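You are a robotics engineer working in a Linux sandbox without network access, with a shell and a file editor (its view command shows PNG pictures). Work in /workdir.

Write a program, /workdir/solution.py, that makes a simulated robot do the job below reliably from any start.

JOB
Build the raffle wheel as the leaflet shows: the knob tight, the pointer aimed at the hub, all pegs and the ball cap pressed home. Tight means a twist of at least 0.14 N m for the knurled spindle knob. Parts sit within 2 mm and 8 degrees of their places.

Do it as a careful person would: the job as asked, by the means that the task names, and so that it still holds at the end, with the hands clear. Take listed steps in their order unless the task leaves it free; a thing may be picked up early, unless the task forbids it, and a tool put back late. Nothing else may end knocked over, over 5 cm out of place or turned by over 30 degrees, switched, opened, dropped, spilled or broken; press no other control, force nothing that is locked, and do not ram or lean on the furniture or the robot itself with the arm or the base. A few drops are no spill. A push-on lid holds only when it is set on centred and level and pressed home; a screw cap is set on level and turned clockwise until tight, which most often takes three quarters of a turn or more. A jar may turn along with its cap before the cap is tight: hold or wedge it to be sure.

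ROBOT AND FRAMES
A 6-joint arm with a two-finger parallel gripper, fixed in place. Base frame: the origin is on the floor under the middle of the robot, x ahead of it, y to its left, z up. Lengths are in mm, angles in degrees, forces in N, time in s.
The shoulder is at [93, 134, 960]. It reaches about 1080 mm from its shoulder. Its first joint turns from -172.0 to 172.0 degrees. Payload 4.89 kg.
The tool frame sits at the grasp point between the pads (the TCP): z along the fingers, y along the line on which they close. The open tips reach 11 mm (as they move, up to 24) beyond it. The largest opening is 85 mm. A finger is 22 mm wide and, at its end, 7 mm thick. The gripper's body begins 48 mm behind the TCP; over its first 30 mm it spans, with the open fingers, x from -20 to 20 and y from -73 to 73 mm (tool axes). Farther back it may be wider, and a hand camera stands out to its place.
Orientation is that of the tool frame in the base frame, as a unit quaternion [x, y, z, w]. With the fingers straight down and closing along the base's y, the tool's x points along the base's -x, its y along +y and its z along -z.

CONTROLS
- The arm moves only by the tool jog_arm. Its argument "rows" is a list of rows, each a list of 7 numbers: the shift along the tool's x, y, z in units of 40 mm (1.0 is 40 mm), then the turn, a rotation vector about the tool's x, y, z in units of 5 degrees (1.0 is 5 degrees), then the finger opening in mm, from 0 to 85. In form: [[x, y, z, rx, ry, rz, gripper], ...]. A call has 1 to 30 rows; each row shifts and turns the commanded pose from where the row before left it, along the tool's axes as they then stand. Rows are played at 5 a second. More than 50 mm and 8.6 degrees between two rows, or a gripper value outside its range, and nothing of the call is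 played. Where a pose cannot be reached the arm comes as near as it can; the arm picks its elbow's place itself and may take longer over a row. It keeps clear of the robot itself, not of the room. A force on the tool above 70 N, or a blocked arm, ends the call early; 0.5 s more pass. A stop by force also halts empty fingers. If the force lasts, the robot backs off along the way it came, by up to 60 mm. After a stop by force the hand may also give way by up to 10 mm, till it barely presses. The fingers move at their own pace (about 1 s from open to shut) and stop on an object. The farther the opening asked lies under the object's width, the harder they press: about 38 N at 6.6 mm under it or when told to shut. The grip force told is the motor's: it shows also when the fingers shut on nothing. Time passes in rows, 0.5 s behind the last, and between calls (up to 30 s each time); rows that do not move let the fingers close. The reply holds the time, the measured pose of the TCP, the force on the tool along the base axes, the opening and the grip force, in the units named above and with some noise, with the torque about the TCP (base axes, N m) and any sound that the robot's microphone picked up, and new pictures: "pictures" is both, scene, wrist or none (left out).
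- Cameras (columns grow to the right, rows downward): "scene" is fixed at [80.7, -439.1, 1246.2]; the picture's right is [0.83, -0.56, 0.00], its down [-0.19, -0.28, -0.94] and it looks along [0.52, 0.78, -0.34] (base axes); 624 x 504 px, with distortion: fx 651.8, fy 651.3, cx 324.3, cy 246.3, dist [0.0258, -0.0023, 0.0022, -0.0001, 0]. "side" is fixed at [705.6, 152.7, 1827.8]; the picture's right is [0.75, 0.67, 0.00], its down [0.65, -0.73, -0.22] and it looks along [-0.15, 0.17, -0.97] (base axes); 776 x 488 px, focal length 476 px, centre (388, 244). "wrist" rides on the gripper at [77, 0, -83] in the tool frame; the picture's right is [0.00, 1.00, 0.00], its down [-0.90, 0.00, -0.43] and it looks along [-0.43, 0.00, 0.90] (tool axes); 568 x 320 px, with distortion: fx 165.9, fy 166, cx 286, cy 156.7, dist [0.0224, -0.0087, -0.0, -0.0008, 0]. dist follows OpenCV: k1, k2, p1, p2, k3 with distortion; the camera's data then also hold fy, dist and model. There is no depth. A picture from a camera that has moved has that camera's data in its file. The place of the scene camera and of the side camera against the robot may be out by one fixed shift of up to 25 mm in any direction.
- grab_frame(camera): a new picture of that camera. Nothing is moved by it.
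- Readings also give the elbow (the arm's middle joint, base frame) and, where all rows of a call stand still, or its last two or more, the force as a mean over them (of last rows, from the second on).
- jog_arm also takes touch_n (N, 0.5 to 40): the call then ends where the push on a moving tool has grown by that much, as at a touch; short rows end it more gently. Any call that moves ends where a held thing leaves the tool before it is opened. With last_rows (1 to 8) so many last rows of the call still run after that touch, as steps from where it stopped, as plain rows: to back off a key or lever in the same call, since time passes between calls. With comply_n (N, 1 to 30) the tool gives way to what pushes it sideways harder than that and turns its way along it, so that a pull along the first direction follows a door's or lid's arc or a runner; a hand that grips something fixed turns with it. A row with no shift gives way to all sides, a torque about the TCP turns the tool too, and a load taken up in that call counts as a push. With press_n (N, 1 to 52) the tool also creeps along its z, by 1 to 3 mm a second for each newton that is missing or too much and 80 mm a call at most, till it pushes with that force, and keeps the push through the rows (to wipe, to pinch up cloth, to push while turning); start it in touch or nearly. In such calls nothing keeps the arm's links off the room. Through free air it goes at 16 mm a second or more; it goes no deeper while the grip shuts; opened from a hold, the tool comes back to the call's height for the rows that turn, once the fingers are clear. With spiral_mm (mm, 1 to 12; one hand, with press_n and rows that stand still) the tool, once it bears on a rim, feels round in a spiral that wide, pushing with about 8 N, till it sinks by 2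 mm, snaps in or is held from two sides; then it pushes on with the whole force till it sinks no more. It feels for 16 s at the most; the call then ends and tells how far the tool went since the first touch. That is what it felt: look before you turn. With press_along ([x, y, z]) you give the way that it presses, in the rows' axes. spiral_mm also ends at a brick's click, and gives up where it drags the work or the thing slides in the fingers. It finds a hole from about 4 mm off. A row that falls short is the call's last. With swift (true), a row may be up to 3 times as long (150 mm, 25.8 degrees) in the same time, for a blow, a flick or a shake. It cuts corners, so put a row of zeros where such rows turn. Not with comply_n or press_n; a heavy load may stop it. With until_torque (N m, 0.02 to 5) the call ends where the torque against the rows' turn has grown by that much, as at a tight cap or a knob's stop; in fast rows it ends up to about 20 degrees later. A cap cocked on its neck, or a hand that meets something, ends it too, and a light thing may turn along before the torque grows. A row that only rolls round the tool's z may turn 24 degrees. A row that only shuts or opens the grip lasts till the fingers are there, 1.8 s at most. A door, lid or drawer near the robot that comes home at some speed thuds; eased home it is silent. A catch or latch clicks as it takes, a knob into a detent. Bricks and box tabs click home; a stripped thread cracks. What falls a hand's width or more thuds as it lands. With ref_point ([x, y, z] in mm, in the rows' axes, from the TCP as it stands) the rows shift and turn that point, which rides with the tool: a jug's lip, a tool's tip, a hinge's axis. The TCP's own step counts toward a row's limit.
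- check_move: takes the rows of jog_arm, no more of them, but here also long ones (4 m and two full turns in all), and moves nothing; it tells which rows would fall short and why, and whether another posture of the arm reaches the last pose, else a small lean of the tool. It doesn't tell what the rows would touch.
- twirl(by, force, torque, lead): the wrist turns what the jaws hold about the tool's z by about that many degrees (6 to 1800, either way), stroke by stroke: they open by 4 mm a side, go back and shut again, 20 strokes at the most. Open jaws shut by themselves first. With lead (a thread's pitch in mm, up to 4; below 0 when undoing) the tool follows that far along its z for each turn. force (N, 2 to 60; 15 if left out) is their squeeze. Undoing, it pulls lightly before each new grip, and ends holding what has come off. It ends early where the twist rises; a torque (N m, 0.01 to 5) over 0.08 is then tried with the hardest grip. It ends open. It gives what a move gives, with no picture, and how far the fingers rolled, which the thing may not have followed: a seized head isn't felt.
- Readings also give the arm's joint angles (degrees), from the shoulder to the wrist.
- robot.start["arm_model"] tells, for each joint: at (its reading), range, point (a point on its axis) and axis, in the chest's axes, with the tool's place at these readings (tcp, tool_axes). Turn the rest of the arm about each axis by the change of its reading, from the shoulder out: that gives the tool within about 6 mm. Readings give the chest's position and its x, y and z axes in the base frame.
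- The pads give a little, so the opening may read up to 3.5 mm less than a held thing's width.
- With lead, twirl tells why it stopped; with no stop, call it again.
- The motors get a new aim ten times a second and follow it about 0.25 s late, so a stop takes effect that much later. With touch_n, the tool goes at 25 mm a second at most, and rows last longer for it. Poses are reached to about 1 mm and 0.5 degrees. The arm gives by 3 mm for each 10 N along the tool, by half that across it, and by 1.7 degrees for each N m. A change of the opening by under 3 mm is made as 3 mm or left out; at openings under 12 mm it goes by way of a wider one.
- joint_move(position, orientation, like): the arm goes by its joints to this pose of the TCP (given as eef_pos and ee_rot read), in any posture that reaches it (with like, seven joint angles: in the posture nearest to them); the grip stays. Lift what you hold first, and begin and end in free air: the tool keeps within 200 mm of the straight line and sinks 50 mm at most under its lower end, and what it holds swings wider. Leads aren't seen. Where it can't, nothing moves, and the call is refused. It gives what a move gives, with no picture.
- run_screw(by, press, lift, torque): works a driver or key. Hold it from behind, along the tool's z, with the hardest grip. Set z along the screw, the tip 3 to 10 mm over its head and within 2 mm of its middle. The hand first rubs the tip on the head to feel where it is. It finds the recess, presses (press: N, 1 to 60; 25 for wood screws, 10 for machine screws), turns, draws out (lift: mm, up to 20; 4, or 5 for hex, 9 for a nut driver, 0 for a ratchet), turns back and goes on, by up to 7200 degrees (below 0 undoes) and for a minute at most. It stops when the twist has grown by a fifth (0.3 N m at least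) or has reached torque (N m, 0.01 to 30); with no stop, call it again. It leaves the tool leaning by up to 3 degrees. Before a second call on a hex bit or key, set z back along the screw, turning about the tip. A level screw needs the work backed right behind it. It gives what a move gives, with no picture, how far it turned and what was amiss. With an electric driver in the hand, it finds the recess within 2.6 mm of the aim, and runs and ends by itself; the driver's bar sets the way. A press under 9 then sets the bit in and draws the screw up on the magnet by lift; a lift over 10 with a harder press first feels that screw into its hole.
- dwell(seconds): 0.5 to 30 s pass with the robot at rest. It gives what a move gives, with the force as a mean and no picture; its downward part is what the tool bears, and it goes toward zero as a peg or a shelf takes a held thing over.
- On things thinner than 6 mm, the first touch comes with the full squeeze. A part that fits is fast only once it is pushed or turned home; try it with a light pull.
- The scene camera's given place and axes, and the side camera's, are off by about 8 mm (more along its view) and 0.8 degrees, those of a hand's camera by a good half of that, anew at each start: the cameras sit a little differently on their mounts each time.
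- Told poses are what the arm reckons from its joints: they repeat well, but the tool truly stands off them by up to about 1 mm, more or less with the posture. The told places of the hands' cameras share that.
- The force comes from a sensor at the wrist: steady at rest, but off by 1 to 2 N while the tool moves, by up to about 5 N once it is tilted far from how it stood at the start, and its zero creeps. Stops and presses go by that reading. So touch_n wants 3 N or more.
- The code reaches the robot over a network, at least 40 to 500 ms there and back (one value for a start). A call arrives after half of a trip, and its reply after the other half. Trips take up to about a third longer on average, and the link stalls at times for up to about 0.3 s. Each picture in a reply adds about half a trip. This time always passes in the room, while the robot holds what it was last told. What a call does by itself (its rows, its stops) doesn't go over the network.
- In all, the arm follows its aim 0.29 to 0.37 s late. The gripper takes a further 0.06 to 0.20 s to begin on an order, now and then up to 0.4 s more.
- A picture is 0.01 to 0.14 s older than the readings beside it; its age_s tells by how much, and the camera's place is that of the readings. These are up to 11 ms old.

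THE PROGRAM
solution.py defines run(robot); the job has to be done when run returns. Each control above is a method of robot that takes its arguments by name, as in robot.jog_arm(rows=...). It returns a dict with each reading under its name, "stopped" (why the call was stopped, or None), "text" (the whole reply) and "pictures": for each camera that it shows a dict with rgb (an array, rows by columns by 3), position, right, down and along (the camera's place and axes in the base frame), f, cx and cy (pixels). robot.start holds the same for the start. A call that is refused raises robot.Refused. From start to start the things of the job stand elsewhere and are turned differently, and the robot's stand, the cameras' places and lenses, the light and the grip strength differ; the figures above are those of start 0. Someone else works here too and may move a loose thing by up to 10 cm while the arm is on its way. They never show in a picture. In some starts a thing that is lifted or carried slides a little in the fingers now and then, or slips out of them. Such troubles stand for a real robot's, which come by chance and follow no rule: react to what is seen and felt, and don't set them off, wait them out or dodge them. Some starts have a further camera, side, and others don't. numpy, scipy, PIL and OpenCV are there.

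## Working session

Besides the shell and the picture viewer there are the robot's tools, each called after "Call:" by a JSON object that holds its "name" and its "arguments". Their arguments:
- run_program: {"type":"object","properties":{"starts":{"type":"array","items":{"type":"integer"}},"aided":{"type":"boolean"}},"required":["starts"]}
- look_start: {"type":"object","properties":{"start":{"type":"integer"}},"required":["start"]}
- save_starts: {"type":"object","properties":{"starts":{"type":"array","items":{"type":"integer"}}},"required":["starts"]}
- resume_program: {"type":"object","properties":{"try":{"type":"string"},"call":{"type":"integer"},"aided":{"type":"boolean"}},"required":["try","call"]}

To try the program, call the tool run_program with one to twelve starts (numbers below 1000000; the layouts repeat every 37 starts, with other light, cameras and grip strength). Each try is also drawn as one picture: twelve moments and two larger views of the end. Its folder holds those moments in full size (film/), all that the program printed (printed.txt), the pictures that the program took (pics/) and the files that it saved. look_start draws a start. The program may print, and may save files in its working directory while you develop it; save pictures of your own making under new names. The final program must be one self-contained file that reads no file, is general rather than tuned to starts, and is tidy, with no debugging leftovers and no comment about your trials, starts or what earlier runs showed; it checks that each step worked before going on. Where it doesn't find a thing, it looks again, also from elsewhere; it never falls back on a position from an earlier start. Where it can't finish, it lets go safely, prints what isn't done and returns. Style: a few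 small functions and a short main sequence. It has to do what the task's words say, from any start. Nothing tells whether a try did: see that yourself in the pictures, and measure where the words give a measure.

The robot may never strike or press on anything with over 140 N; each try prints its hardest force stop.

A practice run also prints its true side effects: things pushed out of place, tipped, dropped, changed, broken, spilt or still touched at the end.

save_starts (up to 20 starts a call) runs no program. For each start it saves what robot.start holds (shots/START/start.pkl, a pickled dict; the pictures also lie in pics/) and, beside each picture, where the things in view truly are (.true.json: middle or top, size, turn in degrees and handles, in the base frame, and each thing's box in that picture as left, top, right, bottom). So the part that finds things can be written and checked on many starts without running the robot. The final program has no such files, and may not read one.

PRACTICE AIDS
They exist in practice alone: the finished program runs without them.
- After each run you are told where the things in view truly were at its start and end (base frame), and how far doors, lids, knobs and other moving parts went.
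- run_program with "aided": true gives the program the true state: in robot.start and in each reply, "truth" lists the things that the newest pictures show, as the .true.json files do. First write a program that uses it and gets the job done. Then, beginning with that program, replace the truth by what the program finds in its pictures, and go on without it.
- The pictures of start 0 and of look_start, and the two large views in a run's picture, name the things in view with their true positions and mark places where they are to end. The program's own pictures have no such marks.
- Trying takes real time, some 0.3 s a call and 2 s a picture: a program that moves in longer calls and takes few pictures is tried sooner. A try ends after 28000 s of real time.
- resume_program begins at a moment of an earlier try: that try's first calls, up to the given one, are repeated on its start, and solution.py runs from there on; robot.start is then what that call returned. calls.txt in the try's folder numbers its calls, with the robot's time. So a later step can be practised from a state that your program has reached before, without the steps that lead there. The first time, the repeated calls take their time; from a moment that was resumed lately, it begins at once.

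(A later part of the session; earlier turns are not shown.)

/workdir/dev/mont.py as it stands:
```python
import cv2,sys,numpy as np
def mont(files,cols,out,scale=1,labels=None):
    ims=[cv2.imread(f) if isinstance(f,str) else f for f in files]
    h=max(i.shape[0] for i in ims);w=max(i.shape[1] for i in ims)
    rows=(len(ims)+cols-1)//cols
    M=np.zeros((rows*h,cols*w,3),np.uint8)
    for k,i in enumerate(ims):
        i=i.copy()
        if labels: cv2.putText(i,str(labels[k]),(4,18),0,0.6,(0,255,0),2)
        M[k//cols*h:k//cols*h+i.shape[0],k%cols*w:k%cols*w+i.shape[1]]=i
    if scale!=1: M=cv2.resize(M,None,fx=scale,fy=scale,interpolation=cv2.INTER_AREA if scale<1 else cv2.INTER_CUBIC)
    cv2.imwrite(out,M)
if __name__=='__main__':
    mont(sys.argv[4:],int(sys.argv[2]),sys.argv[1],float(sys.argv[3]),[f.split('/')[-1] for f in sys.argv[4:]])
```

```bash
cd /workdir; cat src/i_handle.py
```

```text
# ---------------------------------------------------------------- picking up and laying down

def refresh(bench, views, thing, freedom=RESTING):
    """Measures a thing anew where it was last seen."""
    found = measure(bench, views, thing, freedom)
    dbg("  refresh", thing.kind, found.score, found.middle - thing.middle, turn_between(thing.pose, found.pose))
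    if min(found.score, fit(views[-1:], found, ()).score + 0.1) < 0.4:
        raise Setback(f"the {thing.kind} is not where it was")
    bench.move(thing, found.pose @ inv(thing.pose))


def lower(arm, tool, force, stride):
    """Goes straight down to a pose, ending early at a touch; returns how far above the pose the tool is."""
    arm.glide(raised(tool, arm.pose[2, 3] - tool[2, 3] - 1.5), tool, stride=stride, touch_n=force)
    return arm.pose[2, 3] - tool[2, 3]


def reach_for(arm, bench, part, plan):
    """Brings the open fingers round a part, measuring its place on the way; beside a flat one they touch down."""
    arm.opening, views = widest_opening(bench.relief(without=part), part.pose @ plan.grip, plan.width), []
    turn = 20 if part.lying or part.kind in SYMMETRY else FIXED
    for height, play in ((70, FIXED), (25, 0.5)):
        travel(arm, bench, raised(part.pose @ plan.grip, height), settle=0 if views else 6)
        views.append(arm.look())
        refresh(bench, views, part, (20, 20, play, FIXED, FIXED, turn))
    tool, tips = part.pose @ plan.grip, square(PAD, arm.opening / 2 + 7.5, fingertip(arm.opening))
    gap = carry(tool, tips)[:, 2].min() - part.foot
    depth = gap + 4 if gap < 4 else 0
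    if lower(arm, raised(tool, 5), 6, 5) > 2 or lower(arm, raised(tool, -depth), 4, 1.3) > depth + 2:
        raise Setback(f"the fingers met something on their way to the {part.kind}")
    if depth and arm.reply["stopped"]:
        dbg("  touched", carry(arm.pose, tips)[:, 2].min() - part.foot, part.foot - bench.table)
        part.pose = raised(part.pose, np.clip(carry(arm.pose, tips)[:, 2].min() - part.foot, -1.5, 1.5))
        refresh(bench, views, part, (20, 20, FIXED, FIXED, FIXED, turn))
        if part.foot > bench.table + 10:  # closing fingers must not bear on another part
            arm.shift(UP * (fingertip(plan.width) - fingertip(arm.opening) + 1.3))


def holding(arm):
    return arm.held is not None and abs(arm.reply["width"] - arm.held_width) < 4


def check_hold(arm):
    if not holding(arm):
        raise Setback(f"the {arm.held.kind} is not in the fingers")


def take_hold(arm, bench, part, plan):
    if plan.cost == np.inf:
        raise Setback(f"there was no room to grip the {part.kind}")
    reach_for(arm, bench, part, plan)
    arm.fingers(0)
    arm.held = Thing(part.kind, pose(turn=turn_between(arm.pose, part.pose @ plan.grip) * (0, 1, 0)) @ inv(plan.grip))
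    arm.held.pose[::2, 3] = (inv(arm.pose) @ part.pose)[::2, 3]  # across the pads the fingers centre and square it
    arm.taken_from, arm.held_width = part.pose, plan.width
    dbg("  grip", arm.reply["width"], arm.reply["force"], (arm.pose - part.pose @ plan.grip)[:3, 3])
    check_hold(arm)


def pick_up(arm, bench, part, plan):
    take_hold(arm, bench, part, plan)
    bench.things.remove(part)
    if part.foot < bench.table + 3:
        bench.vacated.append(part.middle)
    if not arm.shift(UP * 16, stride=5, touch_n=18):
        let_go(arm, bench, part)
        raise Setback(f"the {part.kind} did not come along")


def let_go(arm, bench, placed=None):
    """Opens and rises; placed is the part as it now rests."""
    arm.fingers(max(widest_opening(bench.relief(), arm.pose, arm.held_width), arm.opening))
    arm.held = None
    bench.things += [placed] if placed else []
    arm.shift(UP * 8, UP * 30, stride=12)


def put_down(arm, bench, rest):
    tool = rest @ inv(arm.held.pose)
    travel(arm, bench, raised(tool, 14), settle=6)
    lower(arm, raised(tool, -1), 5, 2)
    check_hold(arm)
    bench.vacated = [place for place in bench.vacated if norm(place - rest[:3, 3]) > 50]
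    let_go(arm, bench, Thing(arm.held.kind, rest))


def nudge(arm, bench, part):
    stroke = best_nudge(bench, part)
    dbg(" nudge", stroke and (stroke[0][:3, 3], stroke[-1][:3, 3], stroke[0][:3, 0]))
    if stroke:
        arm.opening = 0
        bench.tried.append(stroke[0][:3, 3])
        travel(arm, bench, raised(stroke[0], 25), settle=6)
        if lower(arm, stroke[0], 5, 3) < 2:
            arm.glide(stroke[-1], stride=2, touch_n=6)
        arm.shift(UP * 40, stride=10)


# ---------------------------------------------------------------- building in

def look_past_load(arm):
    """Notes whether the part has slid in the fingers, and returns the picture with the part masked."""
    check_hold(arm)
    view = arm.look()
    from_hand = copy(view)
    from_hand.pose = inv(arm.pose) @ view.pose
    swivel, least = (FIXED, 2.2) if arm.held.kind in SAG else (3, 1.2)  # degrees, and pixels that count as a slide
    play = (1.5, FIXED, 1.5, FIXED, swivel, FIXED)
    found = surest(fit([from_hand], arm.held, reaches, play) for reaches in (NEAR, FAR))
    before, after = (from_hand.project(np.vstack(thing.solids)) for thing in (arm.held, found))
    dbg("  in hand", fit([from_hand], arm.held, ()).score, found.score, norm(after - before, axis=1).mean(), found.middle - arm.held.middle, turn_between(np.eye(4), found.pose @ inv(arm.held.pose))[1])
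    fits_better = found.score > max(fit([from_hand], arm.held, ()).score + 0.1, 0.4)
    if fits_better and norm(after - before, axis=1).mean() > least:
        dbg("  SLID")
        arm.held = found
    for solid in arm.held.solids:
        view.hide(carry(arm.pose, solid))
    return view


def vantage(arm, bench, tool, point):
    """A tool pose shifted sideways to where the camera looks most steeply on a point, past hand and load."""
    view = look_past_load(arm)
    shifts = level_grid((0, 0, 0), 200, 20).reshape(-1, 3)
    marks = carry(arm.pose @ inv(tool), point + circle(12, 0) - shifts[:, None])
    hidden = 1 - sample(view.clear, view.project(marks)).mean(1)
    aslant = norm((tool @ inv(arm.pose) @ view.pose)[:2, 3] + shifts[:, :2] - point[:2], axis=1)
    tools = [pose(shift) @ tool for shift in shifts]
    cost = bench.relief(wary=True).cost(tools, arm.reply["width"], 20, arm.held)[0]
    return tools[np.argmin(cost + 3000 * hidden + aslant + 0.3 * norm(shifts, axis=1))]


def fit_pin(view, base, kind):
    shifts = level_grid((0, 0, 0), 1.5, 1.5).reshape(-1, 3)
    return surest(fit([view], Thing(kind, pose(shift) @ base.pose), NEAR, SLIDING) for shift in shifts)


def find_pin(bench, view, kind):
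    """Measures the base by its outline, and more finely by the top of the spindle or the post."""
    base = bench.one("base")
    seen = measure(bench, [deepcopy(view)], base)
    pin = surest(fit_pin(view, start, kind) for start in (base, seen))
    dbg("  pin", pin.score, (pin.pose - base.pose)[:3, 3], "base", seen.score, (seen.pose - base.pose)[:3, 3])
    if seen.score < 0.4 and pin.score < 0.53:
        raise Setback("the base is not where it was")
    bench.move(base, (pin if pin.score > 0.35 else seen).pose @ inv(base.pose))


def line_up(arm, bench, holder, seat):
    """Measures the seat and holds the part just over it; returns the tool's pose for the part at home."""
    pin = PINS.get(arm.held.kind)
    entry = SOLIDS[pin][-1][:, 2].max() - seat[2, 3] if pin else SHANK  # how far up the part meets its seat

    def tool():
        return holder.pose @ seat @ inv(arm.held.pose)

    home = (holder.pose @ seat)[:3, 3]
    travel(arm, bench, vantage(arm, bench, raised(tool(), bench.table + 95 - home[2]), home + UP * entry), settle=6)
    view = look_past_load(arm)
    if pin:
        find_pin(bench, view, pin)
    else:
        refresh(bench, [view], holder, ROCKING)
    travel(arm, bench, raised(tool(), entry + 8), settle=6, guarded=True)
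    views = [view, look_past_load(arm)]
    if not pin:
        refresh(bench, views, holder, ROCKING)
    return tool()


def slides_on(arm, tool, kind):
    """Lowers a loose part: the knob as far as its thread, a thin one only till the fingertips are nearly down."""
    end, enough = {"collar": (2, 8), "wheel": (-2, 2.2), "washer": (1.5, 3.5), "knob": (0, 9.5)}.get(kind, (-2, 4))
    for force in (5, 9):
        height = end + lower(arm, raised(tool, end), force + 3 * (kind == "wheel"), 2.5)
        dbg("   slide", force, height, arm.reply["force"])
        if height < enough:
            return True
    return False


def press(arm, tool, limit, deepest):
    """Goes down step by step till the part snaps in or resists; returns how far it sank under load."""
    unloaded, heights, push = arm.reply["force"][2], [], 0
    while push < limit and arm.pose[2, 3] > tool[2, 3] + deepest and "snap" not in arm.heard and len(heights) < 25:
        if not arm.shift(-UP * np.clip((limit + 1 - push) / 4, 1.1, 2.5)):
            break
        push = arm.reply["force"][2] - unloaded
        heights += [arm.pose[2, 3]] * bool(heights or push > 2.5)
        dbg("   press", limit, arm.pose[2, 3] - tool[2, 3], push, arm.heard)
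    return np.ptp(heights or [0])


def sinks_in(arm, tool, kind):
    """Tries a peg or the cap with a push that cannot slide it in the fingers; if it enters, it is pushed on."""
    force, doubt, beyond = (22, 4.5, 1) if arm.held else (48, 2.5, 3)
    unloaded = arm.reply["force"][2]
    if press(arm, tool, 8, -1) < 1.5 and arm.pose[2, 3] - tool[2, 3] > SHANK - SAG[kind] - doubt:
        return False
    press(arm, tool, force, -SAG[kind] - beyond)
    if kind == "cap" and "snap" not in arm.heard and arm.reply["force"][2] < unloaded + 3:
        raise Setback("the cap did not meet its pin")
    return True


def press_top(arm, bench, part):
    """Presses on a part's top with the shut fingertips."""
    top = carry(part.pose, UP * SOLIDS[part.kind][-1][:, 2].max())
    choices = list(product(range(0, 360, 30), (0, 15)))
    tools = [hand_pose(top, yaw, lean) @ pose(-UP * fingertip(0)) for yaw, lean in choices]
    cost, joints = bench.relief(without=part).cost(tools, 0, 50)
    cost += [9 * lean for _, lean in choices] + 0.2 * np.nan_to_num(np.abs(joints - arm.joints).max(1))
    arm.opening, tool = 0, tools[np.argmin(cost + CHANCE.uniform(0, 20, len(tools)))]
    travel(arm, bench, raised(tool, 10), settle=6, guarded=True)
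    sinks_in(arm, tool, part.kind)
    arm.shift(UP * 40, stride=10)


def straighten(arm, bench, peg):
    """Shuts the fingers on a peg that has jammed aslant, half way home."""
    peg.pose = raised(peg.pose, SHANK / 2)
    take_hold(arm, bench, peg, best_grip(arm, bench.relief(without=peg), peg, peg.pose[None]))
    let_go(arm, bench)
    peg.pose = raised(peg.pose, -SHANK / 2)


def press_home(arm, bench, part):
    home = part.pose
    for _ in range(4):
        press_top(arm, bench, part)
        if "snap" in arm.heard:
            part.pose = home
            return
        if part.kind == "peg":
            straighten(arm, bench, part)
    raise Setback(f"the {part.kind} did not snap home")


def tighten(arm):
    """Screws the held knob down till the wrist feels it tight; the hand, which creeps as it regrips, is set back."""
    start, pitch, thread = arm.pose, 1.25, 7
    for turns in range(2, 14, 2):
        arm.reply = arm.robot.twirl(by=720, force=15, torque=0.2, lead=pitch)
        dbg("   twirl", arm.reply["stopped"], (arm.pose - start)[:3, 3])
        if arm.reply["stopped"]:
            break
        arm.opening = arm.reply["width"]
        arm.shift((start - arm.pose)[:3, 3] - UP * min(pitch * turns, thread), stride=2, touch_n=5)
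    if "torque asked" not in str(arm.reply["stopped"]):
        raise Setback("the knob did not get tight")


def likeliest_offset(expected, misses, scale):
    """Where the seat most likely is, along and across the hand, given the offsets at which the part caught."""
    offsets = level_grid(expected, 3 * scale, 0.2 * scale).reshape(-1, 3)
    odds = np.exp(-norm((offsets - expected) / (1.5, 1.1, 1) / scale, axis=1) ** 2)
    for miss in misses:
        odds *= 1 - 0.9 * np.exp(-norm((offsets - miss) / scale, axis=1) ** 2)
    return offsets[odds.argmax()]


def feel_home(arm, bench, holder, seat):
    """Takes the held part home; where it catches, it is lifted off and tried a little to the side."""
    kind, misses = arm.held.kind, []
    goes_home, scale = (sinks_in, 1) if kind in SAG else (slides_on, 0.7)
    for _ in range(10):
        tool = line_up(arm, bench, holder, seat)
        above, axes = arm.pose[2, 3] - tool[2, 3], level(yaw=heading(tool[:, 1]) - 90)[:3, :3]
        expected = arm.offsets.setdefault((kind, round(tool[2, 0] / 0.4)), np.zeros(3))
        aim = pose(axes @ likeliest_offset(expected, misses, scale)) @ tool
        for drop in (3, 4.7, 6.5):  # each step corrects the side error that the last one left
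            arm.glide(raised(aim, above - drop), stride=2)
        offset = ((arm.pose - tool) @ arm.held.pose)[:3, 3] @ axes * (1, 1, 0)
        dbg("   aimed", ((arm.pose - aim) @ arm.held.pose)[:3, 3])
        arm.heard = ""
        is_home = goes_home(arm, aim, kind)
        dbg("   try", offset[0], offset[1], is_home, ((arm.pose - aim) @ arm.held.pose)[:3, 3], arm.reply["force"])
        check_hold(arm)
        if is_home:
            expected += (offset - expected) / (2 if misses else 4)
            return
        misses.append(offset)
        arm.shift(UP * (tool[2, 3] + above - arm.pose[2, 3]), stride=6)
    raise Setback(f"the {kind} did not go home")


def confirm(arm, bench, part):
    """Looks whether a loose-fitting part sits on its pin, as the base may have been shifted at the last moment."""
    view, base = arm.look(), bench.one("base")
    seen, pin = fit([view], part), fit_pin(view, base, PINS[part.kind])
    under = pin if pin.score > 0.5 else fit([hide_others(bench, view, base)], base)
    dbg("  confirm", seen.score, pin.score, under.score, (seen.pose - under.pose @ pose(SEATS[part.kind]))[:3, 3], turn_between(part.pose, seen.pose)[2])
    if min(seen.score, under.score) < 0.3 or apart(seen.pose, under.pose @ pose(SEATS[part.kind])) > 6:
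        raise Setback(f"the {part.kind} was not seen in its place")


def build_in(arm, bench, holder, seat):
    """Fits the held part; it counts as built in only once that has been felt, heard or seen."""
    feel_home(arm, bench, holder, seat)
    part = Thing(arm.held.kind, holder.pose @ seat)
    if part.kind == "knob":
        tighten(arm)
    let_go(arm, bench, part)
    if part.kind in SAG and "snap" not in arm.heard:
        press_home(arm, bench, part)
    if part.kind not in ("knob", *SAG):
        confirm(arm, bench, part)
    part.on = holder


def fasten_in_place(arm, bench, part):
    """Finishes a knob or cap that is on its pin already, as pulling it off might lift the base."""
    base, arm.heard = bench.one("base"), ""
    if part.kind == "knob":
        take_hold(arm, bench, part, best_delivery(arm, bench.relief(without=part), part, part.pose[None]))
        tighten(arm)
        let_go(arm, bench)
    part.pose = base.pose @ pose(SEATS[part.kind])
    if part.kind == "cap":
        press_home(arm, bench, part)
    part.on = base


def make_room_for_pointer(arm, bench):
    """Turns the wheel by its hub, if need be, till the pointer's tongue fits between two pegs."""
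    base, wheel = bench.one("base"), bench.one("wheel")
    for _ in range(3):
        refresh(bench, [look_at(arm, bench, wheel.middle)], wheel, ROCKING)
        error = wrap(heading(base.pose[:, 0]) - heading(wheel.pose[:, 0]), 30)
        dbg("  wheel off by", error)
        if abs(error) < 7:
            return
        plan = best_grip(arm, bench.relief(without=wheel), wheel, wheel.pose[None] @ level(yaw=error))
        take_hold(arm, bench, wheel, plan)
        motion = about(wheel.middle, np.r_[0, 0, 0, 0, 0, error])
        arm.follow([motion @ arm.pose], touch_n=8)
        bench.move(wheel, motion)
        let_go(arm, bench)
    raise Setback("a peg stands in the pointer's way")


def advance(arm, bench, kind):
    """Builds in one part of a kind, or lays it where it can be gripped for that. Stray pegs come first."""
    if kind == "pointer":
        make_room_for_pointer(arm, bench)
    holder, seats = homes(bench, kind)
    loose = bench.loose(kind)
    for part in sorted(loose, key=lambda part: (part.on is not None, part.foot < bench.table + 10, -part.score)):
        if kind in ("knob", "cap") and part.upright and apart(part.pose, holder.pose @ seats[0]) < 4:
            return fasten_in_place(arm, bench, part)
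        plan = best_delivery(arm, bench.relief(without=part), part, holder.pose @ seats)
        dbg(kind, part.middle, part.lying, "cost", plan.cost)
        if plan.cost < np.inf:
            pick_up(arm, bench, part, plan)
            return build_in(arm, bench, holder, inv(holder.pose) @ plan.goal)
        plan = best_stopover(arm, bench, part, holder.pose @ seats)
        dbg(" stopover", plan.cost)
        if plan.cost < np.inf:
            pick_up(arm, bench, part, plan)
            return put_down(arm, bench, plan.goal)
    if not loose:
        raise Setback(f"no {kind} was found")
    nudge(arm, bench, CHANCE.choice(loose))
    raise Setback(f"there was no room to grip the {kind}")
```

```bash
cd /workdir; cat src/b_kit.py src/e_spot.py src/f_bench.py
```

```text
# ---------------------------------------------------------------- the kit

# A thing's frame lies at its foot, on its bore, with z up as it is built in. The base's x runs from spindle to post.
BASE_TOP, DISC_TOP, POST_X, SHANK = 20.4, 11.5, 150, 9
WHEEL_HOLES = np.array([carry(level(yaw=15 + 30 * k), (98, 0, DISC_TOP)) for k in range(12)])
RACK_HOLES = np.array([(x, y, 15) for x in (-69, -23, 23, 69) for y in (-46, 0, 46)], float)
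ORDER = ["collar", "wheel", "washer", "knob"] + 12 * ["peg"] + ["pillar", "pointer", "cap"]
SEATS = {"collar": (0, 0, 20.4), "wheel": (0, 0, 30.4), "washer": (0, 0, 62.4), "knob": (0, 0, 68),
         "pillar": (POST_X, 0, 20.4), "pointer": (POST_X, 0, 50.4), "cap": (POST_X, 0, 60.4)}
PINS = {kind: "post" if x else "spindle" for kind, (x, _, _) in SEATS.items()}
SAG = {"peg": 4, "cap": 0}  # the parts that snap in, and how far their seat gives way under the push
SYMMETRY = {"pointer": 360, "pillar": 90, "wheel": 30}  # the other parts are round
TILTS = {  # at which a small part can come to rest, the usual one first; the least mistakable parts lead
    "collar": (0, 90), "pointer": (0,), "pillar": (0, 90), "knob": (0, 47, 90, 180),
    "washer": (0,), "cap": (0, 84, 180), "peg": (90,),
}
GRIPS = {  # how high on its axis a part is held, how far below that the fingers reach, its width, and the best lean
    "collar": (7, 6, 32, 0), "wheel": (24, 10, 40, 0), "washer": (4, 3, 30, 0), "knob": (11.5, 7, 30, 0),
    "peg": (28, 14, 12, -35), "pillar": (21, 12, 26, -5), "pointer": (7, 6, 26, 0), "cap": (14, 8, 18, -20),
}

SOLIDS = {  # convex pieces
    "base": [block(155, 125, 0, BASE_TOP, 25), lathe((5, 20), (5, 67)), lathe((4, 67), (4, 79), (3, 80)),
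             block(4.8, 4.8, 20, 60, POST_X), lathe((3.6, 60), (3.6, 68)) + (POST_X, 0, 0)],
    "rack": [block(88, 65, 0, 15)],
    "collar": [lathe((16, 0), (16, 10))],
    "wheel": [lathe((110, 0), (110, DISC_TOP)), lathe((20, DISC_TOP), (20, 32))],
    "washer": [lathe((15, 0), (15, 5))],
    "knob": [lathe((9, 0), (9, 6.5)), lathe((15, 6.5), (15, 16.5), (8, 19.2), (1, 20))],
    "peg": [lathe((2.2, 0), (3, 1), (3, SHANK)), lathe((6, SHANK), (6, 24), (5.6, 31.5), (4.3, 33))],
    "pillar": [block(13, 13, 0, 30)],
    "pointer": [block(13, 13, 0, 10), np.vstack([block(0, 9.5, 0, 10, -13), block(0, 3.5, 0, 10, -36)]),
                block(11.5, 1.2, 0, 10, -47.5)],
    "cap": [lathe((7.5, 0), (7.5, 9)),
            lathe(*[(9 * np.cos(a), 14 + 9 * np.sin(a)) for a in np.linspace(-0.6, 1.5, 9)])],
    "fingers": [np.array([(i * x, side * y, z) for i in (1, -1) for y in (43.3, 49.4)  # wide open, in the tool frame
                          for x, z in ((9.3, 11), (11.4, 0), (11.4, -26))]) for side in (1, -1)],
    "spindle": [lathe((5, 66.5), (4.5, 68)), lathe((3.5, 68), (3.5, 80))],  # its bright top only
    "post": [block(4.8, 4.8, 59, 59.5, POST_X), lathe((3.6, 59.5), (3.6, 69)) + (POST_X, 0, 0)],
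}
MARKS = {  # lines on upper faces
    "base": [],
    "rack": [circle(3.6, z, x, y) for x, y, z in RACK_HOLES],
    "collar": [circle(6, 10)],
    "wheel": [circle(2.75, z, x, y) for x, y, z in WHEEL_HOLES]
             + [hole * [(0.35, 0.35, 1), (0.94, 0.94, 1)] for hole in WHEEL_HOLES],
    "washer": [circle(5.4, 5)],
    "pillar": [square(5.5, 5.5, 30)],
    "pointer": [square(5.5, 5.5, 10)],
    "spindle": [circle(3.3, 80)],
    "post": [circle(3.5, 69, POST_X)],
}
UNDERSIDES = {"knob": [circle(9, 0), circle(4, 0)], "cap": [circle(3.8, 0)], "pillar": [square(5.5, 5.5, 0)]}


@dataclass(eq=False)
class Thing:
    kind: str
    pose: np.ndarray
    score: float = 0.0
    on: object = None  # the Thing that it is fitted to

    @property
    def solids(self):
        sunk = self.kind == "peg" and self.on is not None
        return [carry(self.pose, solid) for solid in SOLIDS[self.kind][sunk:]]

    @property
    def upright(self):
        return self.pose[2, 2] > 0.9

    @property
    def upside_down(self):
        return self.pose[2, 2] < -0.7

    @property
    def lying(self):
        return abs(self.pose[2, 2]) < 0.7

    @property
    def built_in(self):
        return self.on is not None and self.on.kind != "rack"

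    @property
    def foot(self):
        return np.vstack(self.solids)[:, 2].min()

    @property
    def middle(self):
        points = np.vstack(SOLIDS[self.kind])
        return carry(self.pose, (points.min(0) + points.max(0)) / 2)

    def over(self, place):
        """The same thing, slid level till its middle is over a place."""
        return Thing(self.kind, pose((place - self.middle) * (1, 1, 0)) @ self.pose)


def at_rest(kind, place, yaw, tilt):
    """A thing on a level top, with its middle over a place."""
    thing = Thing(kind, level(yaw=yaw) @ pose(turn=(0, -tilt, 0)))
    return Thing(kind, pose(place - np.r_[thing.middle[:2], thing.foot]) @ thing.pose)


# ---------------------------------------------------------------- finding things

TINTS = {  # weights of log(red / green), log(green / blue) and log(green) that set each kind off against the table
    "wheel": (1, 0, 0), "base": (0.5, -0.5, -0.3), "rack": (0, 1, -0.3),
    "collar": (-0.5, 1, 0), "knob": (-0.5, 1, 0), "pointer": (-0.5, 1, 0),
    "washer": (-0.3, -0.5, 0), "pillar": (-1, 0, 0), "cap": (0.5, 0, 0), "peg": (-1.5, -1.5, 0),
}
LARGE = ("base", "wheel", "rack")
LEAFLET_TOP = 270


def shades(rgb):
    return np.log(np.maximum(rgb, 0) + 8) @ np.float32([[1, 0, 0], [-1, 1, 1], [0, -1, 0]])


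def stencils(thing, cell):
    """Masks from above, about the thing's middle, of where its tint should be and where not."""
    middle, border = thing.middle, 4
    size = int(np.abs(np.vstack(thing.solids) - middle)[:, :2].max() / cell) + border + 2
    inside = np.zeros((2 * size + 1, 2 * size + 1), np.float32)
    for solid in thing.solids:
        cv2.fillConvexPoly(inside, cv2.convexHull(((solid - middle)[:, :2] / cell + size).round().astype(np.int32)), 1)
    ring = cv2.dilate(inside, cv2.getStructuringElement(cv2.MORPH_ELLIPSE, (2 * border + 1,) * 2)) - inside
    local = np.moveaxis(carry(inv(thing.pose), level_grid(middle, size * cell, cell)), 2, 0)
    if thing.kind == "wheel":  # red sectors against green ones
        wave = np.cos(np.radians(3 * heading(local)))
        return inside * (wave > 0.8), inside * (wave < -0.8)
    bare = norm(local[:2], axis=0) > 115 if thing.kind == "base" else 1  # the wheel may be on it
    return cv2.erode(inside, None) * bare, ring


def tint_map(views, kind, grid):
    """The tint that most pictures agree on at each point of a grid, and where enough of them show it."""
    tints = np.sort([np.where(seen, shades(rgb) @ np.float32(TINTS[kind]), np.inf)
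                     for rgb, seen in (view.from_above(grid) for view in views)], axis=0)
    count = np.isfinite(tints).sum(0)
    seen = count >= (2 if len(views) > 3 else 1)
    return np.where(seen, np.take_along_axis(tints, (count[None] - 1) // 2, 0)[0], 0), seen


def spot(views, rests, ground, around, reach, most):
    """For each patch of a kind's tint near a point, a few guesses at how the thing rests there."""
    kind, foot = rests[0].kind, rests[0].foot
    cell = 5 if kind in LARGE else 2
    grid = level_grid((*around[:2], min(rests[0].middle[2], foot + 14)), reach, cell)
    tint, seen = tint_map(views, kind, grid)
    tint = cv2.medianBlur(tint, 5) if kind in LARGE else tint
    free = np.abs(ground.height(grid, 0) - foot) < 3
    seen &= free | (kind not in LARGE)
    layers, contrasts = np.dstack([seen, seen * tint, seen * tint ** 2]), []
    for rest in rests:
        sums = [cv2.filter2D(layers, -1, mask / mask.sum(), borderType=0) for mask in stencils(rest, cell)]
        share, mean, power = np.moveaxis(sums, 3, 0)
        mean, power = mean / np.maximum(share, 0.05), power / np.maximum(share, 0.05)
        contrasts.append((mean[0] - mean[1]) / np.sqrt(np.abs(power - mean ** 2).sum(0) + 0.02) * share.min(0))
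    contrasts = np.array(contrasts) * free * (norm(grid - SHOULDER, axis=2) < 1130)
    groups = np.array_split(range(len(rests)), min(len(rests), 3))
    for _ in range(most):
        best = contrasts.max(0)
        if best.max() < (1 if kind in ("base", "wheel") else 0.6):
            return
        near = norm(grid - grid[best == best.max()][0], axis=2) < 4 * cell ** 2
        guesses = []
        for group in groups:
            local = contrasts[:, near][group]
            which, where = np.unravel_index(local.argmax(), local.shape)
            guesses.append(rests[group[which]].over(grid[near][where]))
        contrasts[:, near] = 0
        yield guesses


def stands_out(views, thing):
    """By how much the thing has more of its tint than what lies round it."""
    body, gains = max(thing.solids, key=lambda solid: np.ptp(solid, axis=0).prod()), []
    for view in views:
        rim = cv2.convexHull(view.project(body).astype(np.float32))[:, 0]
        inner, outer = (rim.mean(0) + share * (rim - rim.mean(0)) for share in (0.7, 1.4))
        if sample(view.clear, inner).mean() > 0.8:
            gains.append(np.median(shades(sample(view.rgb, inner)), 0) - np.median(shades(sample(view.rgb, outer)), 0))
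    return np.median(gains, 0) @ TINTS[thing.kind] if gains else 0


def ways_to_lie(kind, height, tilt=0):
    period, step = {"wheel": (120, 15), "base": (360, 8), "rack": (180, 10)}.get(kind, (SYMMETRY.get(kind, 1), 15))
    return [at_rest(kind, UP * height, yaw, tilt) for yaw in range(0, 360 if tilt % 180 else period, step)]


def nearest_views(views, point):
    def distance(view):
        hidden = 1 - sample(view.clear, view.project(point + circle(15, 0))).mean()
        return norm(view.pose[:3, 3] - point) + 1000 * hidden

    return sorted(views, key=distance)[:5]


def find(views, rests, ground, around, reach, most, spread=0):
    """Things that lie near a point in one of the given ways; the fits also start that spread off each patch."""
    found, shifts = [], level_grid((0, 0, 0), spread, spread or 1).reshape(-1, 3)
    for guesses in spot(views, rests, ground, around, reach, most):
        near = nearest_views(views, guesses[0].middle)
        starts = [replace(guess, pose=pose(shift) @ guess.pose) for guess in guesses for shift in shifts]
        thing = surest(fit(near, start, (5, *NEAR)) for start in starts)
        if thing.kind in LARGE or stands_out(near, thing) > 0.1:
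            found.append(thing)
    return found


def comb(views, rests, ground, around):
    """The best fits from starts all over a top whose colours may hide a part's tint."""
    places, rough = level_grid(around, 200, 12).reshape(-1, 3), []
    for place in places[np.abs(ground.height(places, 0) - rests[0].foot) < 3]:
        near = nearest_views(views, place)[:3]
        rough += [fit(near, rest.over(place), (5, 3)) for rest in rests[::3]]
    return [fit(nearest_views(views, thing.middle), thing) for thing in ranked(rough)[:30]]


def features(view):
    grey = cv2.normalize(np.log(view.rgb.mean(2) + 8), None, 0, 255, cv2.NORM_MINMAX).astype(np.uint8)
    keys, looks = cv2.SIFT_create(contrastThreshold=0.02).detectAndCompute(grey, view.clear.astype(np.uint8))
    return view.pose[:3, 3], view.rays([key.pt for key in keys] + [(0, 0)]), looks


def point_cloud(views):
    """The places of features that show in two pictures."""
    points, marked = [np.zeros(3)], [found for found in map(features, views) if len(found[1]) > 5]
    for (eye, rays, looks), (other_eye, other_rays, other_looks) in combinations(marked, 2):
        for best, second in cv2.BFMatcher().knnMatch(looks, other_looks, 2):
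            if best.distance < 0.85 * second.distance and norm(other_eye - eye) > 50:
                pair = np.column_stack([rays[best.queryIdx], -other_rays[best.trainIdx]])
                depths = np.linalg.lstsq(pair, other_eye - eye, rcond=None)[0]
                if norm(eye + pair @ depths - other_eye) < 5 and depths.min() > 60:
                    points.append(eye + depths[0] * pair[:, 0])
    return np.array(points)


def find_leaflet(views, table):
    """The leaflet on its stand as a flight of steps; it is the slanting plane with the most features."""
    slant, width, planes = np.tan(np.radians(30)), 435, []
    points = point_cloud(views) - UP * table
    points = points[(points[:, 2] > 30) & (points[:, 2] < LEAFLET_TOP)]
    for yaw in range(360):
        x, y, z = carry(level(yaw=-yaw), points).T
        counts, bounds = np.histogram(x - slant * z, np.arange(300, 1400, 4))
        foot = bounds[np.convolve(counts, np.ones(3), "same").argmax()] + 2
        planes.append((y[np.abs(x - slant * z - foot) < 6], foot, yaw))
    across, foot, yaw = max(planes, key=lambda plane: len(plane[0]))
    if len(across) < 40:
        raise Setback("the leaflet was not found")
    left, right = np.percentile(across, (2, 98))
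    frame = level(UP * table, yaw) @ pose((foot, (left + right) / 2, 0))
    half = width - min(right - left, width) / 2
    return [carry(frame, block(100 - slant * z / 2, half, 0, z + 10, 100 + slant * z / 2))
            for z in range(0, LEAFLET_TOP, 10)]


# ---------------------------------------------------------------- keeping clear

CELL, MAP_REACH = 2, 1300
MAST = block(150, 170, 0, 2000, -300)  # the robot's own body, behind the arm


class Bench:
    """What is known of the table and of the things on it."""

    def __init__(self):
        self.table = 750.0  # a table's usual height, until it is measured
        self.leaflet = [block(MAP_REACH, MAP_REACH, 0, self.table + LEAFLET_TOP)]  # anywhere, until it is found
        self.things = []
        self.vacated = []  # places on the table where parts lay
        self.tried = []  # places at which a push or a doubtful grip has been tried

    def all(self, kind):
        return [thing for thing in self.things if thing.kind == kind]

    def one(self, kind):
        return self.all(kind)[0]

    def loose(self, kind):
        return [part for part in self.all(kind) if not part.built_in]

    def tries_at(self, place):
        return sum(norm(place - earlier) < 12 for earlier in self.tried)

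    def missing(self, kind):
        return max(ORDER.count(kind) - len(self.all(kind)), 0)

    def steps_left(self):
        built = [thing.kind for thing in self.things if thing.built_in]
        return [kind for number, kind in enumerate(ORDER) if ORDER[:number].count(kind) >= built.count(kind)]

    def move(self, thing, motion):
        thing.pose = motion @ thing.pose
        for rider in self.things:
            if rider.on is thing:
                self.move(rider, motion)

    def relief(self, without=None, wary=False):
        """A wary relief allows for things having been shifted since they were seen."""
        solids = [solid for thing in self.things if thing is not without for solid in thing.solids]
        solids += [carry(base.pose, block(180, 105, 0, 82, 75)) for base in self.all("base") if wary]
        return Relief(self.table + 40 * wary, [MAST] + self.leaflet + solids)

    def ground(self, beyond):
        """A relief in which the table ends that far beyond the places where things have been seen."""
        solids = [solid for thing in self.things for solid in thing.solids]
        places = np.vstack(solids + self.vacated + sorted(self.leaflet[0][:4], key=norm)[:2])
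        top = np.vstack([beyond * circle(1, 0) + (x, y, self.table) for x, y, _ in places])
        return Relief(0, [top, MAST] + self.leaflet + solids)


class Relief:
    """Height maps of the table top, in which everything is widened by a margin."""

    def __init__(self, table, solids):
        heights = np.full((2 * MAP_REACH // CELL,) * 2, table, np.float32)
        for solid in sorted(solids, key=lambda solid: solid[:, 2].max()):
            cv2.fillConvexPoly(heights, cv2.convexHull(self.cells(solid)), max(solid[:, 2].max(), table))
        self.maps = {margin: cv2.dilate(heights, cv2.getStructuringElement(cv2.MORPH_ELLIPSE, (margin + 1,) * 2))
                     for margin in (0, 2, 4, 6, 12)}
        self.maps[50] = cv2.dilate(heights, np.ones((51, 51)))

    @staticmethod
    def cells(points):
        return ((points[..., :2] + MAP_REACH) / CELL + 0.5).clip(0, 2 * MAP_REACH // CELL - 1).astype(np.int32)

    def height(self, points, margin):
        cells = self.cells(points)
        return self.maps[margin][cells[..., 1], cells[..., 0]]

    def depth(self, points, margin):
        """How deep the lowest of the points lies in anything."""
        return (self.height(points, margin) - points[..., 2]).max(-1)

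    def check(self, tools, hand, margins):
        """For tool poses: the joint angles, and for each margin how deep hand or arm would be in anything."""
        tools = np.array(tools)
        joints, links = postures(tools)
        points = hand @ tools[:, :3, :3].transpose(0, 2, 1) + tools[:, None, :3, 3]
        return joints, np.maximum([self.depth(points, margin) for margin in margins], self.depth(links - 72 * UP, 50))

    def cost(self, tools, opening, headroom=0, held=None):
        """How cramped each tool pose is; infinite where it collides or, with that much headroom, is out of reach."""
        joints, depths = self.check(tools, hand_points(opening, held), (0, 2, 6, 12))
        above = postures(raised(np.array(tools), headroom))[0]
        stretched, folded = 30 - np.minimum(joints, above)[:, 2], np.maximum(joints, above)[:, 2] - 140
        twisted = np.abs(joints[:, 5]) - 160
        cost = [100, 60, 15] @ (depths[1:] > 0) + 2 * np.maximum(stretched, folded).clip(0) + 12 * twisted.clip(0)
        return np.where((depths[0] < 0) & (folded < 14), cost, np.inf), joints


@cache
def box_surface(box):
    grid = np.array(list(product(*(np.linspace(low, high, int((high - low) / 12) + 2) for low, high in box))))
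    return grid[(grid[:, :, None] == np.array(box)).any((1, 2))]


def hand_points(opening, held=None):
    """Points over the surface of the hand and of what it holds, in the tool frame."""
    return np.vstack([box_surface(box) for box in hand_boxes(opening)] + (held.solids if held else []))


def arcs(start, goal):
    """Ways between two tool poses: turning either way round, and drawing in or straightening up on the way."""
    yaws = [heading(tool[:3, 1]) - 90 for tool in (start, goal)]
    leans = [turn_between(hand_pose(UP, yaw, 0), tool) for yaw, tool in zip(yaws, (start, goal))]
    inward = unit((SHOULDER - (start + goal)[:3, 3] / 2) * (1, 1, 0))
    short = wrap(yaws[1] - yaws[0])
    for draw, straighten, turn in product((0, 100, -100, 220, -220), (0, 1), (short, short - np.copysign(360, short))):
        swing = np.hypot(turn, norm(leans[1] - leans[0]) + straighten * 3 * max(map(norm, leans)))
        rows = int(max(np.hypot(norm((goal - start)[:3, 3]), 3.2 * draw) / 41, swing / 8.2)) + 1
        yield [hand_pose(((1 - t) * start + t * goal)[:3, 3] + inward * draw * np.sin(np.pi * t), yaws[0] + t * turn, 0)
               @ pose(turn=((1 - t) * leans[0] + t * leans[1]) * (1 - straighten * np.sin(np.pi * t)))
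               for t in np.linspace(0, 1, 2 * rows + 1)]


def best_route(arm, bench, goal):
    """The shortest path over everything to a pose or above it; empty if there is none."""
    relief, best, least = bench.relief(wary=apart(arm.pose, goal) > 60), [], np.inf
    hand = hand_points(max(arm.opening, arm.reply["width"]), arm.held)
    for path in map(np.array, sorted(arcs(arm.pose, goal), key=len)):
        if len(path) > least:
            break
        needed = path[:, 2, 3] + relief.check(path, hand, (12,))[1][0] + 12
        ramps = needed - 8 * np.maximum(np.abs(np.subtract.outer(*[range(len(path))] * 2)) - 3, 0)
        path[:, 2, 3] = np.maximum(path[:, 2, 3], ramps.max(1))
        joints = postures(path)[0][1:]
        joints = joints[np.isfinite(joints[:9, 0]).argmax():]  # the arm may begin just outside its usual range
        cost = len(path) + max(needed.max() - bench.table - 160, 0) / 4
        if cost < least and np.abs(np.diff(joints, axis=0, prepend=[arm.joints])).max() < 45:
            best, least = [path[0]] * (2 if path[0, 2, 3] > arm.pose[2, 3] + 4 else 0) + list(path[2::2]), cost
    return best


def travel(arm, bench, goal, settle=0, guarded=False):
    """Goes to a pose and comes down on it, at least by settle; if guarded, a touch ends the descent."""
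    over = best_route(arm, bench, raised(goal, settle))
    if not over:  # by way of an easy posture, high up
        swing, *_, roll = np.nanmean([arm.joints, postures(goal[None])[0][0]], 0)
        arm.follow(best_route(arm, bench, forward((swing, 20, 80, 100, 90, roll))))
        over = best_route(arm, bench, raised(goal, settle))
    if not over:
        raise NoWay("there is no free way for the arm")
    fall = over[-1][2, 3] - goal[2, 3]
    down = [raised(goal, height) for height in (fall, fall / 2, min(fall / 4, 3), 0) if fall > 2]
    if not (arm.follow(over) and arm.follow(down[1:], 5, touch_n=10) if guarded else arm.follow(over + down)):
        raise Setback(arm.reply["stopped"] or "the arm fell short")


def viewpoints(arm, bench, point, distance):
    """Tool poses that show a point just past the fingers, the steepest and nearest views first."""
    eye = CAMERA + distance * unit(np.array([-0.26, 0, 1]))
    choices = list(product(range(0, 360, 15), (10, -5, -17, -30, -42, -55)))
    tools = [hand_pose(point, yaw, lean) @ pose(-eye) for yaw, lean in choices]
    cost, joints = bench.relief(wary=True).cost(raised(np.array(tools), -10), arm.opening, 50)
    cost += [abs(lean + 17) for _, lean in choices] + 0.2 * np.nan_to_num(np.abs(joints - arm.joints).max(1))
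    return [tools[i] for i in np.argsort(cost) if cost[i] < np.inf]


def look_at(arm, bench, point):
    """A picture of a point, from farther off or less steeply where the arm cannot do better."""
    for inward, distance in ((0, 230), (0, 300), (100, 230), (200, 300)):
        for tool in viewpoints(arm, bench, point + inward * unit((SHOULDER - point) * (1, 1, 0)), distance)[:1]:
            with suppress(NoWay):
                travel(arm, bench, tool)
                return arm.look()
    return arm.look()
```

```bash
cd /workdir; cat dev/dv.py; cat runs/035_start331/printed.txt | head -30; grep -n "SETBACK\|nudge\|stopover\|examine" runs/035_start333/dbg.txt | cut -c1-250 | head -60
```

```text
import sys,pickle,glob,json; sys.path.insert(0,'/workdir/dev')
from sol import *
import sol
from mont import mont
np.set_printoptions(suppress=True,linewidth=200,precision=2)
MOUNT=pose((76.9,0,-83.03),(-20,-20,88.37))
class Fake:
    def __init__(s,start):
        T=pose(start['eef_pos'],Rotation.from_quat(start['ee_rot']).as_rotvec(degrees=True))@MOUNT
        s.start={**start,'pictures':{**start.get('pictures',{}),'wrist':dict(rgb=np.zeros((9,9,3)),f=1,cx=0,cy=0,position=T[:3,3],right=T[:3,0],down=T[:3,1],along=T[:3,2])}}
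class Real:
    def __init__(s,start): s.start=start
def mkview(pic,reply,errors=np.zeros(10)):
    a=Arm(Fake(reply)); a.errors=np.array(errors,float); v=View(pic,a); v.tool=a.pose; return v
def start(n): return pickle.load(open(f'/workdir/shots/{n}/start.pkl','rb'))
def truth(n):
    out={}
    for f in glob.glob(f'/workdir/shots/{n%37}/pics/*.true.json'):
        for t in json.load(open(f))['things']: out[(t['name'],tuple(t['centre']))]=t
    return list(out.values())
def rec(run,n):
    f=open(f'/workdir/runs/{run:03d}_start{n}/rec.pkl','rb'); out=[]
    while True:
        try: e=pickle.load(f)
        except Exception: return out
        for p in e[2]['pictures'].values(): p['rgb']=cv2.imdecode(p['rgb'],1)
        out.append(e)
def startno(run): return int(glob.glob(f'/workdir/runs/{run:03d}_*')[0].split('start')[-1])
def show(v,things=(),box=None,k=2,mask=True,pad=12):
    pts=[v.project(outline(v,t)[0]) for t in things]
    if isinstance(box,str):
        uv=np.vstack(pts); c=(uv.min(0)+uv.max(0))/2; r=(uv.max(0)-uv.min(0)).max()/2+pad; box=[*(c-r),*(c+r)]; k=k/(2*r)
    if box is None: box=[0,0,*v.rgb.shape[1::-1]]
    im=v.rgb[...,::-1].copy()
    if mask: im[...,0]+=(1-v.clear)*60
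    M=np.array([[k,0,-box[0]*k],[0,k,-box[1]*k]],float)
    im=cv2.warpAffine(im,M,(int(round((box[2]-box[0])*k)),int(round((box[3]-box[1])*k))),flags=cv2.INTER_CUBIC).clip(0,255).astype(np.uint8)
    for t,uv in zip(things,pts):
        uv=(uv-box[:2])*k
        for p in uv.clip(-9,9999): cv2.circle(im,tuple(np.round(p).astype(int).tolist()),1 if k>3 else 0,(255,255,0),-1)
        if len(uv): cv2.putText(im,f'{t.kind[:3]}{t.score*100:.0f}',tuple(uv.max(0).clip(-99,9999).astype(int).tolist()),0,.4,(255,0,0),1)
    return im
S11=(3,8,11,12,15,18,20,21,24,30,33,36)
def views11(n):
    E,z=pickle.load(open('/workdir/dev/cal11.pkl','rb'))[n]; L=rec(11,n); V=[]
    for i,e in enumerate(L):
        if e[0]=='grab_frame': V.append(mkview(e[2]['pictures']['wrist'],L[i-1][2],E)); V[-1].truth=e[2]['truth']
    return V,z+.5
KIND={'raffle wheel base':'base','brass thrust collar':'collar','number wheel':'wheel','blue fibre washer':'washer','green pillar':'pillar','brass pointer':'pointer','knurled spindle knob':'knob','wheel peg':'peg'}
def true_thing(t,dz=0):
    k=KIND.get(t['name'],'cap'); c=np.array(t['centre'],float); T=level([*c[:2],t['foot_top_z'][0]+dz],t['yaw'])
    if k=='base': T=T@pose((-25,0,0))
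    if k=='pointer': T=T@pose((11.5,0,0))
    if k=='peg' and t['tilt']>45: T=T@pose((16.5,0,6),(0,-90,0))
    return Thing(k,T)
def load(run,n):
    E,z,leaf,things=pickle.load(open(f'/workdir/runs/{run:03d}_start{n}/bench.pkl','rb')); L=rec(run,n); V=[]; last=L[0][2]
    for i,e in enumerate(L):
        if e[0]=='grab_frame': v=mkview(e[2]['pictures']['wrist'],last,E); v.truth=e[2].get('truth'); v.stack=e[3]; v.i=i; V.append(v)
        else: last=e[2]
    return V,z,leaf,[Thing(*t[:2]) for t in things]
class Run:
    "a recorded run: state(i) is what the program believed when it made call i"
    def __init__(s,run,n):
        s.L=rec(run,n); s.mount=Arm(Real(s.L[0][2])).mount if run>17 and s.L[0][2].get('time_s')==0 else MOUNT; s.S={}; s.n=n; f=open(f'/workdir/runs/{run:03d}_start{n}/state.pkl','rb')
        while True:
            try: e=pickle.load(f); s.S[e[0]]=e[1:]
            except Exception: break
    def arm(s,i):
        j=i
        while 'eef_pos' not in s.L[j][2]: j-=1
        a=Arm(Fake(s.L[j][2])); a.mount=s.mount; E,z,h,T=s.S[max(i,1)]; a.errors=E; a.held=h and Thing(*h); return a
    def bench(s,i):
        E,z,h,T=s.S[i]; b=Bench(); b.table=z; b.things=[Thing(*t[:3]) for t in T]
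        for t,u in zip(b.things,T): t.on=None if u[3] is None else b.things[u[3]]
        return b
    def view(s,i): return View(s.L[i][2]['pictures']['wrist'],s.arm(i))
    def looks(s,*names): return [i for i,e in enumerate(s.L) if e[0]=='grab_frame' and all(n in e[3] for n in names)]
    def true(s,i,kind,near):
        return min((t for t in s.L[i][2]['truth'] if KIND.get(t['name'],'cap')==kind),key=lambda t:norm(np.array(t['centre'])-near),default=None)
def runs(run): return sorted(int(d.split('start')[-1]) for d in glob.glob(f'/workdir/runs/{run:03d}_*'))
def profile(v,T,r,z0,z1,k=12,step=2,gamma=1):
    "picture laid on the plane through T's z axis that faces the camera"
    z=T[:3,2]; x=unit(np.cross(z,T[:3,3]-v.pose[:3,3])); Z,X=np.meshgrid(np.arange(z1,z0,-1/k),np.arange(-r,r,1/k),indexing='ij')
    im=sample(v.rgb,v.project(T[:3,3]+Z[...,None]*z+X[...,None]*x)).clip(0,255); im=np.ascontiguousarray((255*(im/255)**gamma).astype(np.uint8)[...,::-1])
    for h in range(int(np.ceil(z0/step))*step,z1,step):
        y=int((z1-h)*k); cv2.putText(im,str(h),(0,y+4),0,.38,(255,0,0))
        for u in range(-int(r/step)*step+step,r,step): im[y-1:y+1,int((u+r)*k)-1:int((u+r)*k)+1]=(255,0,0) if u else (0,0,255)
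    return im
Setback: stopped in row 6: the held thing left the tool; the commanded pose is now the measured one
Setback: the wheel was not found
Setback: the wheel was not found
Setback: the wheel was not found
Setback: the wheel was not found
Setback: the wheel was not found
Setback: the wheel was not found
Setback: the wheel was not found
Not done: wheel, washer, knob, peg, peg, peg, peg, peg, peg, peg, peg, peg, peg, peg, peg, pillar, pointer, cap
cpu 61
21:[79 120]  examine washer 0.59 [958.34 376.55 752.74] [(0.64, 1.0)]
24:[85 138]  examine peg 0.61 [852.57 444.87 756.24] [(0.79, -0.0)]
25:[91 152]  examine peg 0.59 [636.03 540.78 756.24] [(0.72, -0.0)]
26:[98 165]  examine peg 0.58 [924.35 449.76 756.24] [(0.84, -0.0)]
72:[171 271] SETBACK stopped in row 5: the held thing left the tool; the commanded pose is now the measured one
86:[217 348]  examine knob 0.72 [848.94 294.08 760.24] [(0.59, 1.0), (0.52, 0.7), (0.44, 0.0), (0.7, -1.0)]
90:[217 348]  stopover 204.12
97:[229 380]  stopover 439.33
108:[251 418] SETBACK stopped in row 11: the held thing left the tool; the commanded pose is now the measured one
122:[297 498]  examine knob 0.79 [249.99 490.47 765.21] [(0.46, 1.0), (0.47, 0.7), (0.86, -0.0), (0.43, -1.0)]
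126:[297 498]  stopover inf
127:[297 498]  nudge (array([243.18, 519.04, 777.24]), array([253.31, 475.2 , 777.24]), array([ 0.97,  0.23, -0.  ]))
128:[302 527] SETBACK there was no room to grip the knob
142:[348 604]  examine knob 0.8 [256.04 448.36 765.21] [(0.53, 1.0), (0.62, 0.7), (0.83, -0.0), (0.46, -1.0)]
146:[348 604]  stopover inf
147:[348 604]  nudge (array([247.35, 479.38, 777.24]), array([247.17, 434.38, 777.24]), array([-1.,  0., -0.]))
148:[352 630] SETBACK there was no room to grip the knob
162:[398 721]  examine knob 0.63 [263.4  413.76 765.21] [(0.61, 1.0), (0.56, 0.7), (0.81, -0.0), (0.43, -1.0)]
165:[404 740]  examine peg 0.62 [740.88 299.85 756.24] [(0.83, 0.0)]
167:[404 740]  stopover inf
168:[404 740]  nudge (array([256.02, 382.61, 777.24]), array([258.13, 427.56, 777.24]), array([-1.  ,  0.05, -0.  ]))
169:[408 759] SETBACK there was no room to grip the knob
183:[454 844]  examine knob 0.54 [266.77 455.19 765.21] [(0.49, 1.0), (0.57, 0.7), (0.76, -0.0), (0.44, -1.0)]
186:[460 865]  examine peg 0.6 [741.2  300.77 756.24] [(0.85, 0.0)]
188:[460 865]  stopover inf
189:[460 865]  nudge (array([260.36, 487.05, 777.24]), array([256.04, 442.26, 777.24]), array([ 1. , -0.1, -0. ]))
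190:[464 883] SETBACK there was no room to grip the knob
204:[510 971]  examine knob 0.67 [261.57 461.02 765.21] [(0.57, 1.0), (0.63, 0.7), (0.81, -0.0), (0.43, -1.0)]
208:[510 971]  stopover inf
209:[510 971]  nudge (array([253.05, 430.66, 777.24]), array([252.34, 475.65, 777.24]), array([ 1.  ,  0.02, -0.  ]))
210:[514 996] SETBACK there was no room to grip the knob
224:[560 1084]  examine knob 0.8 [263.46 513.21 765.21] [(0.44, 1.0), (0.53, 0.7), (0.8, -0.0), (0.45, -1.0)]
227:[566 1106]  examine peg 0.57 [740.6  300.54 756.24] [(0.81, 0.0)]
229:[566 1106]  stopover inf
230:[566 1106]  nudge (array([261.36, 544.25, 777.24]), array([257.68, 499.4 , 777.24]), array([ 0.08,  1.  , -0.  ]))
231:[571 1128] SETBACK there was no room to grip the knob
```

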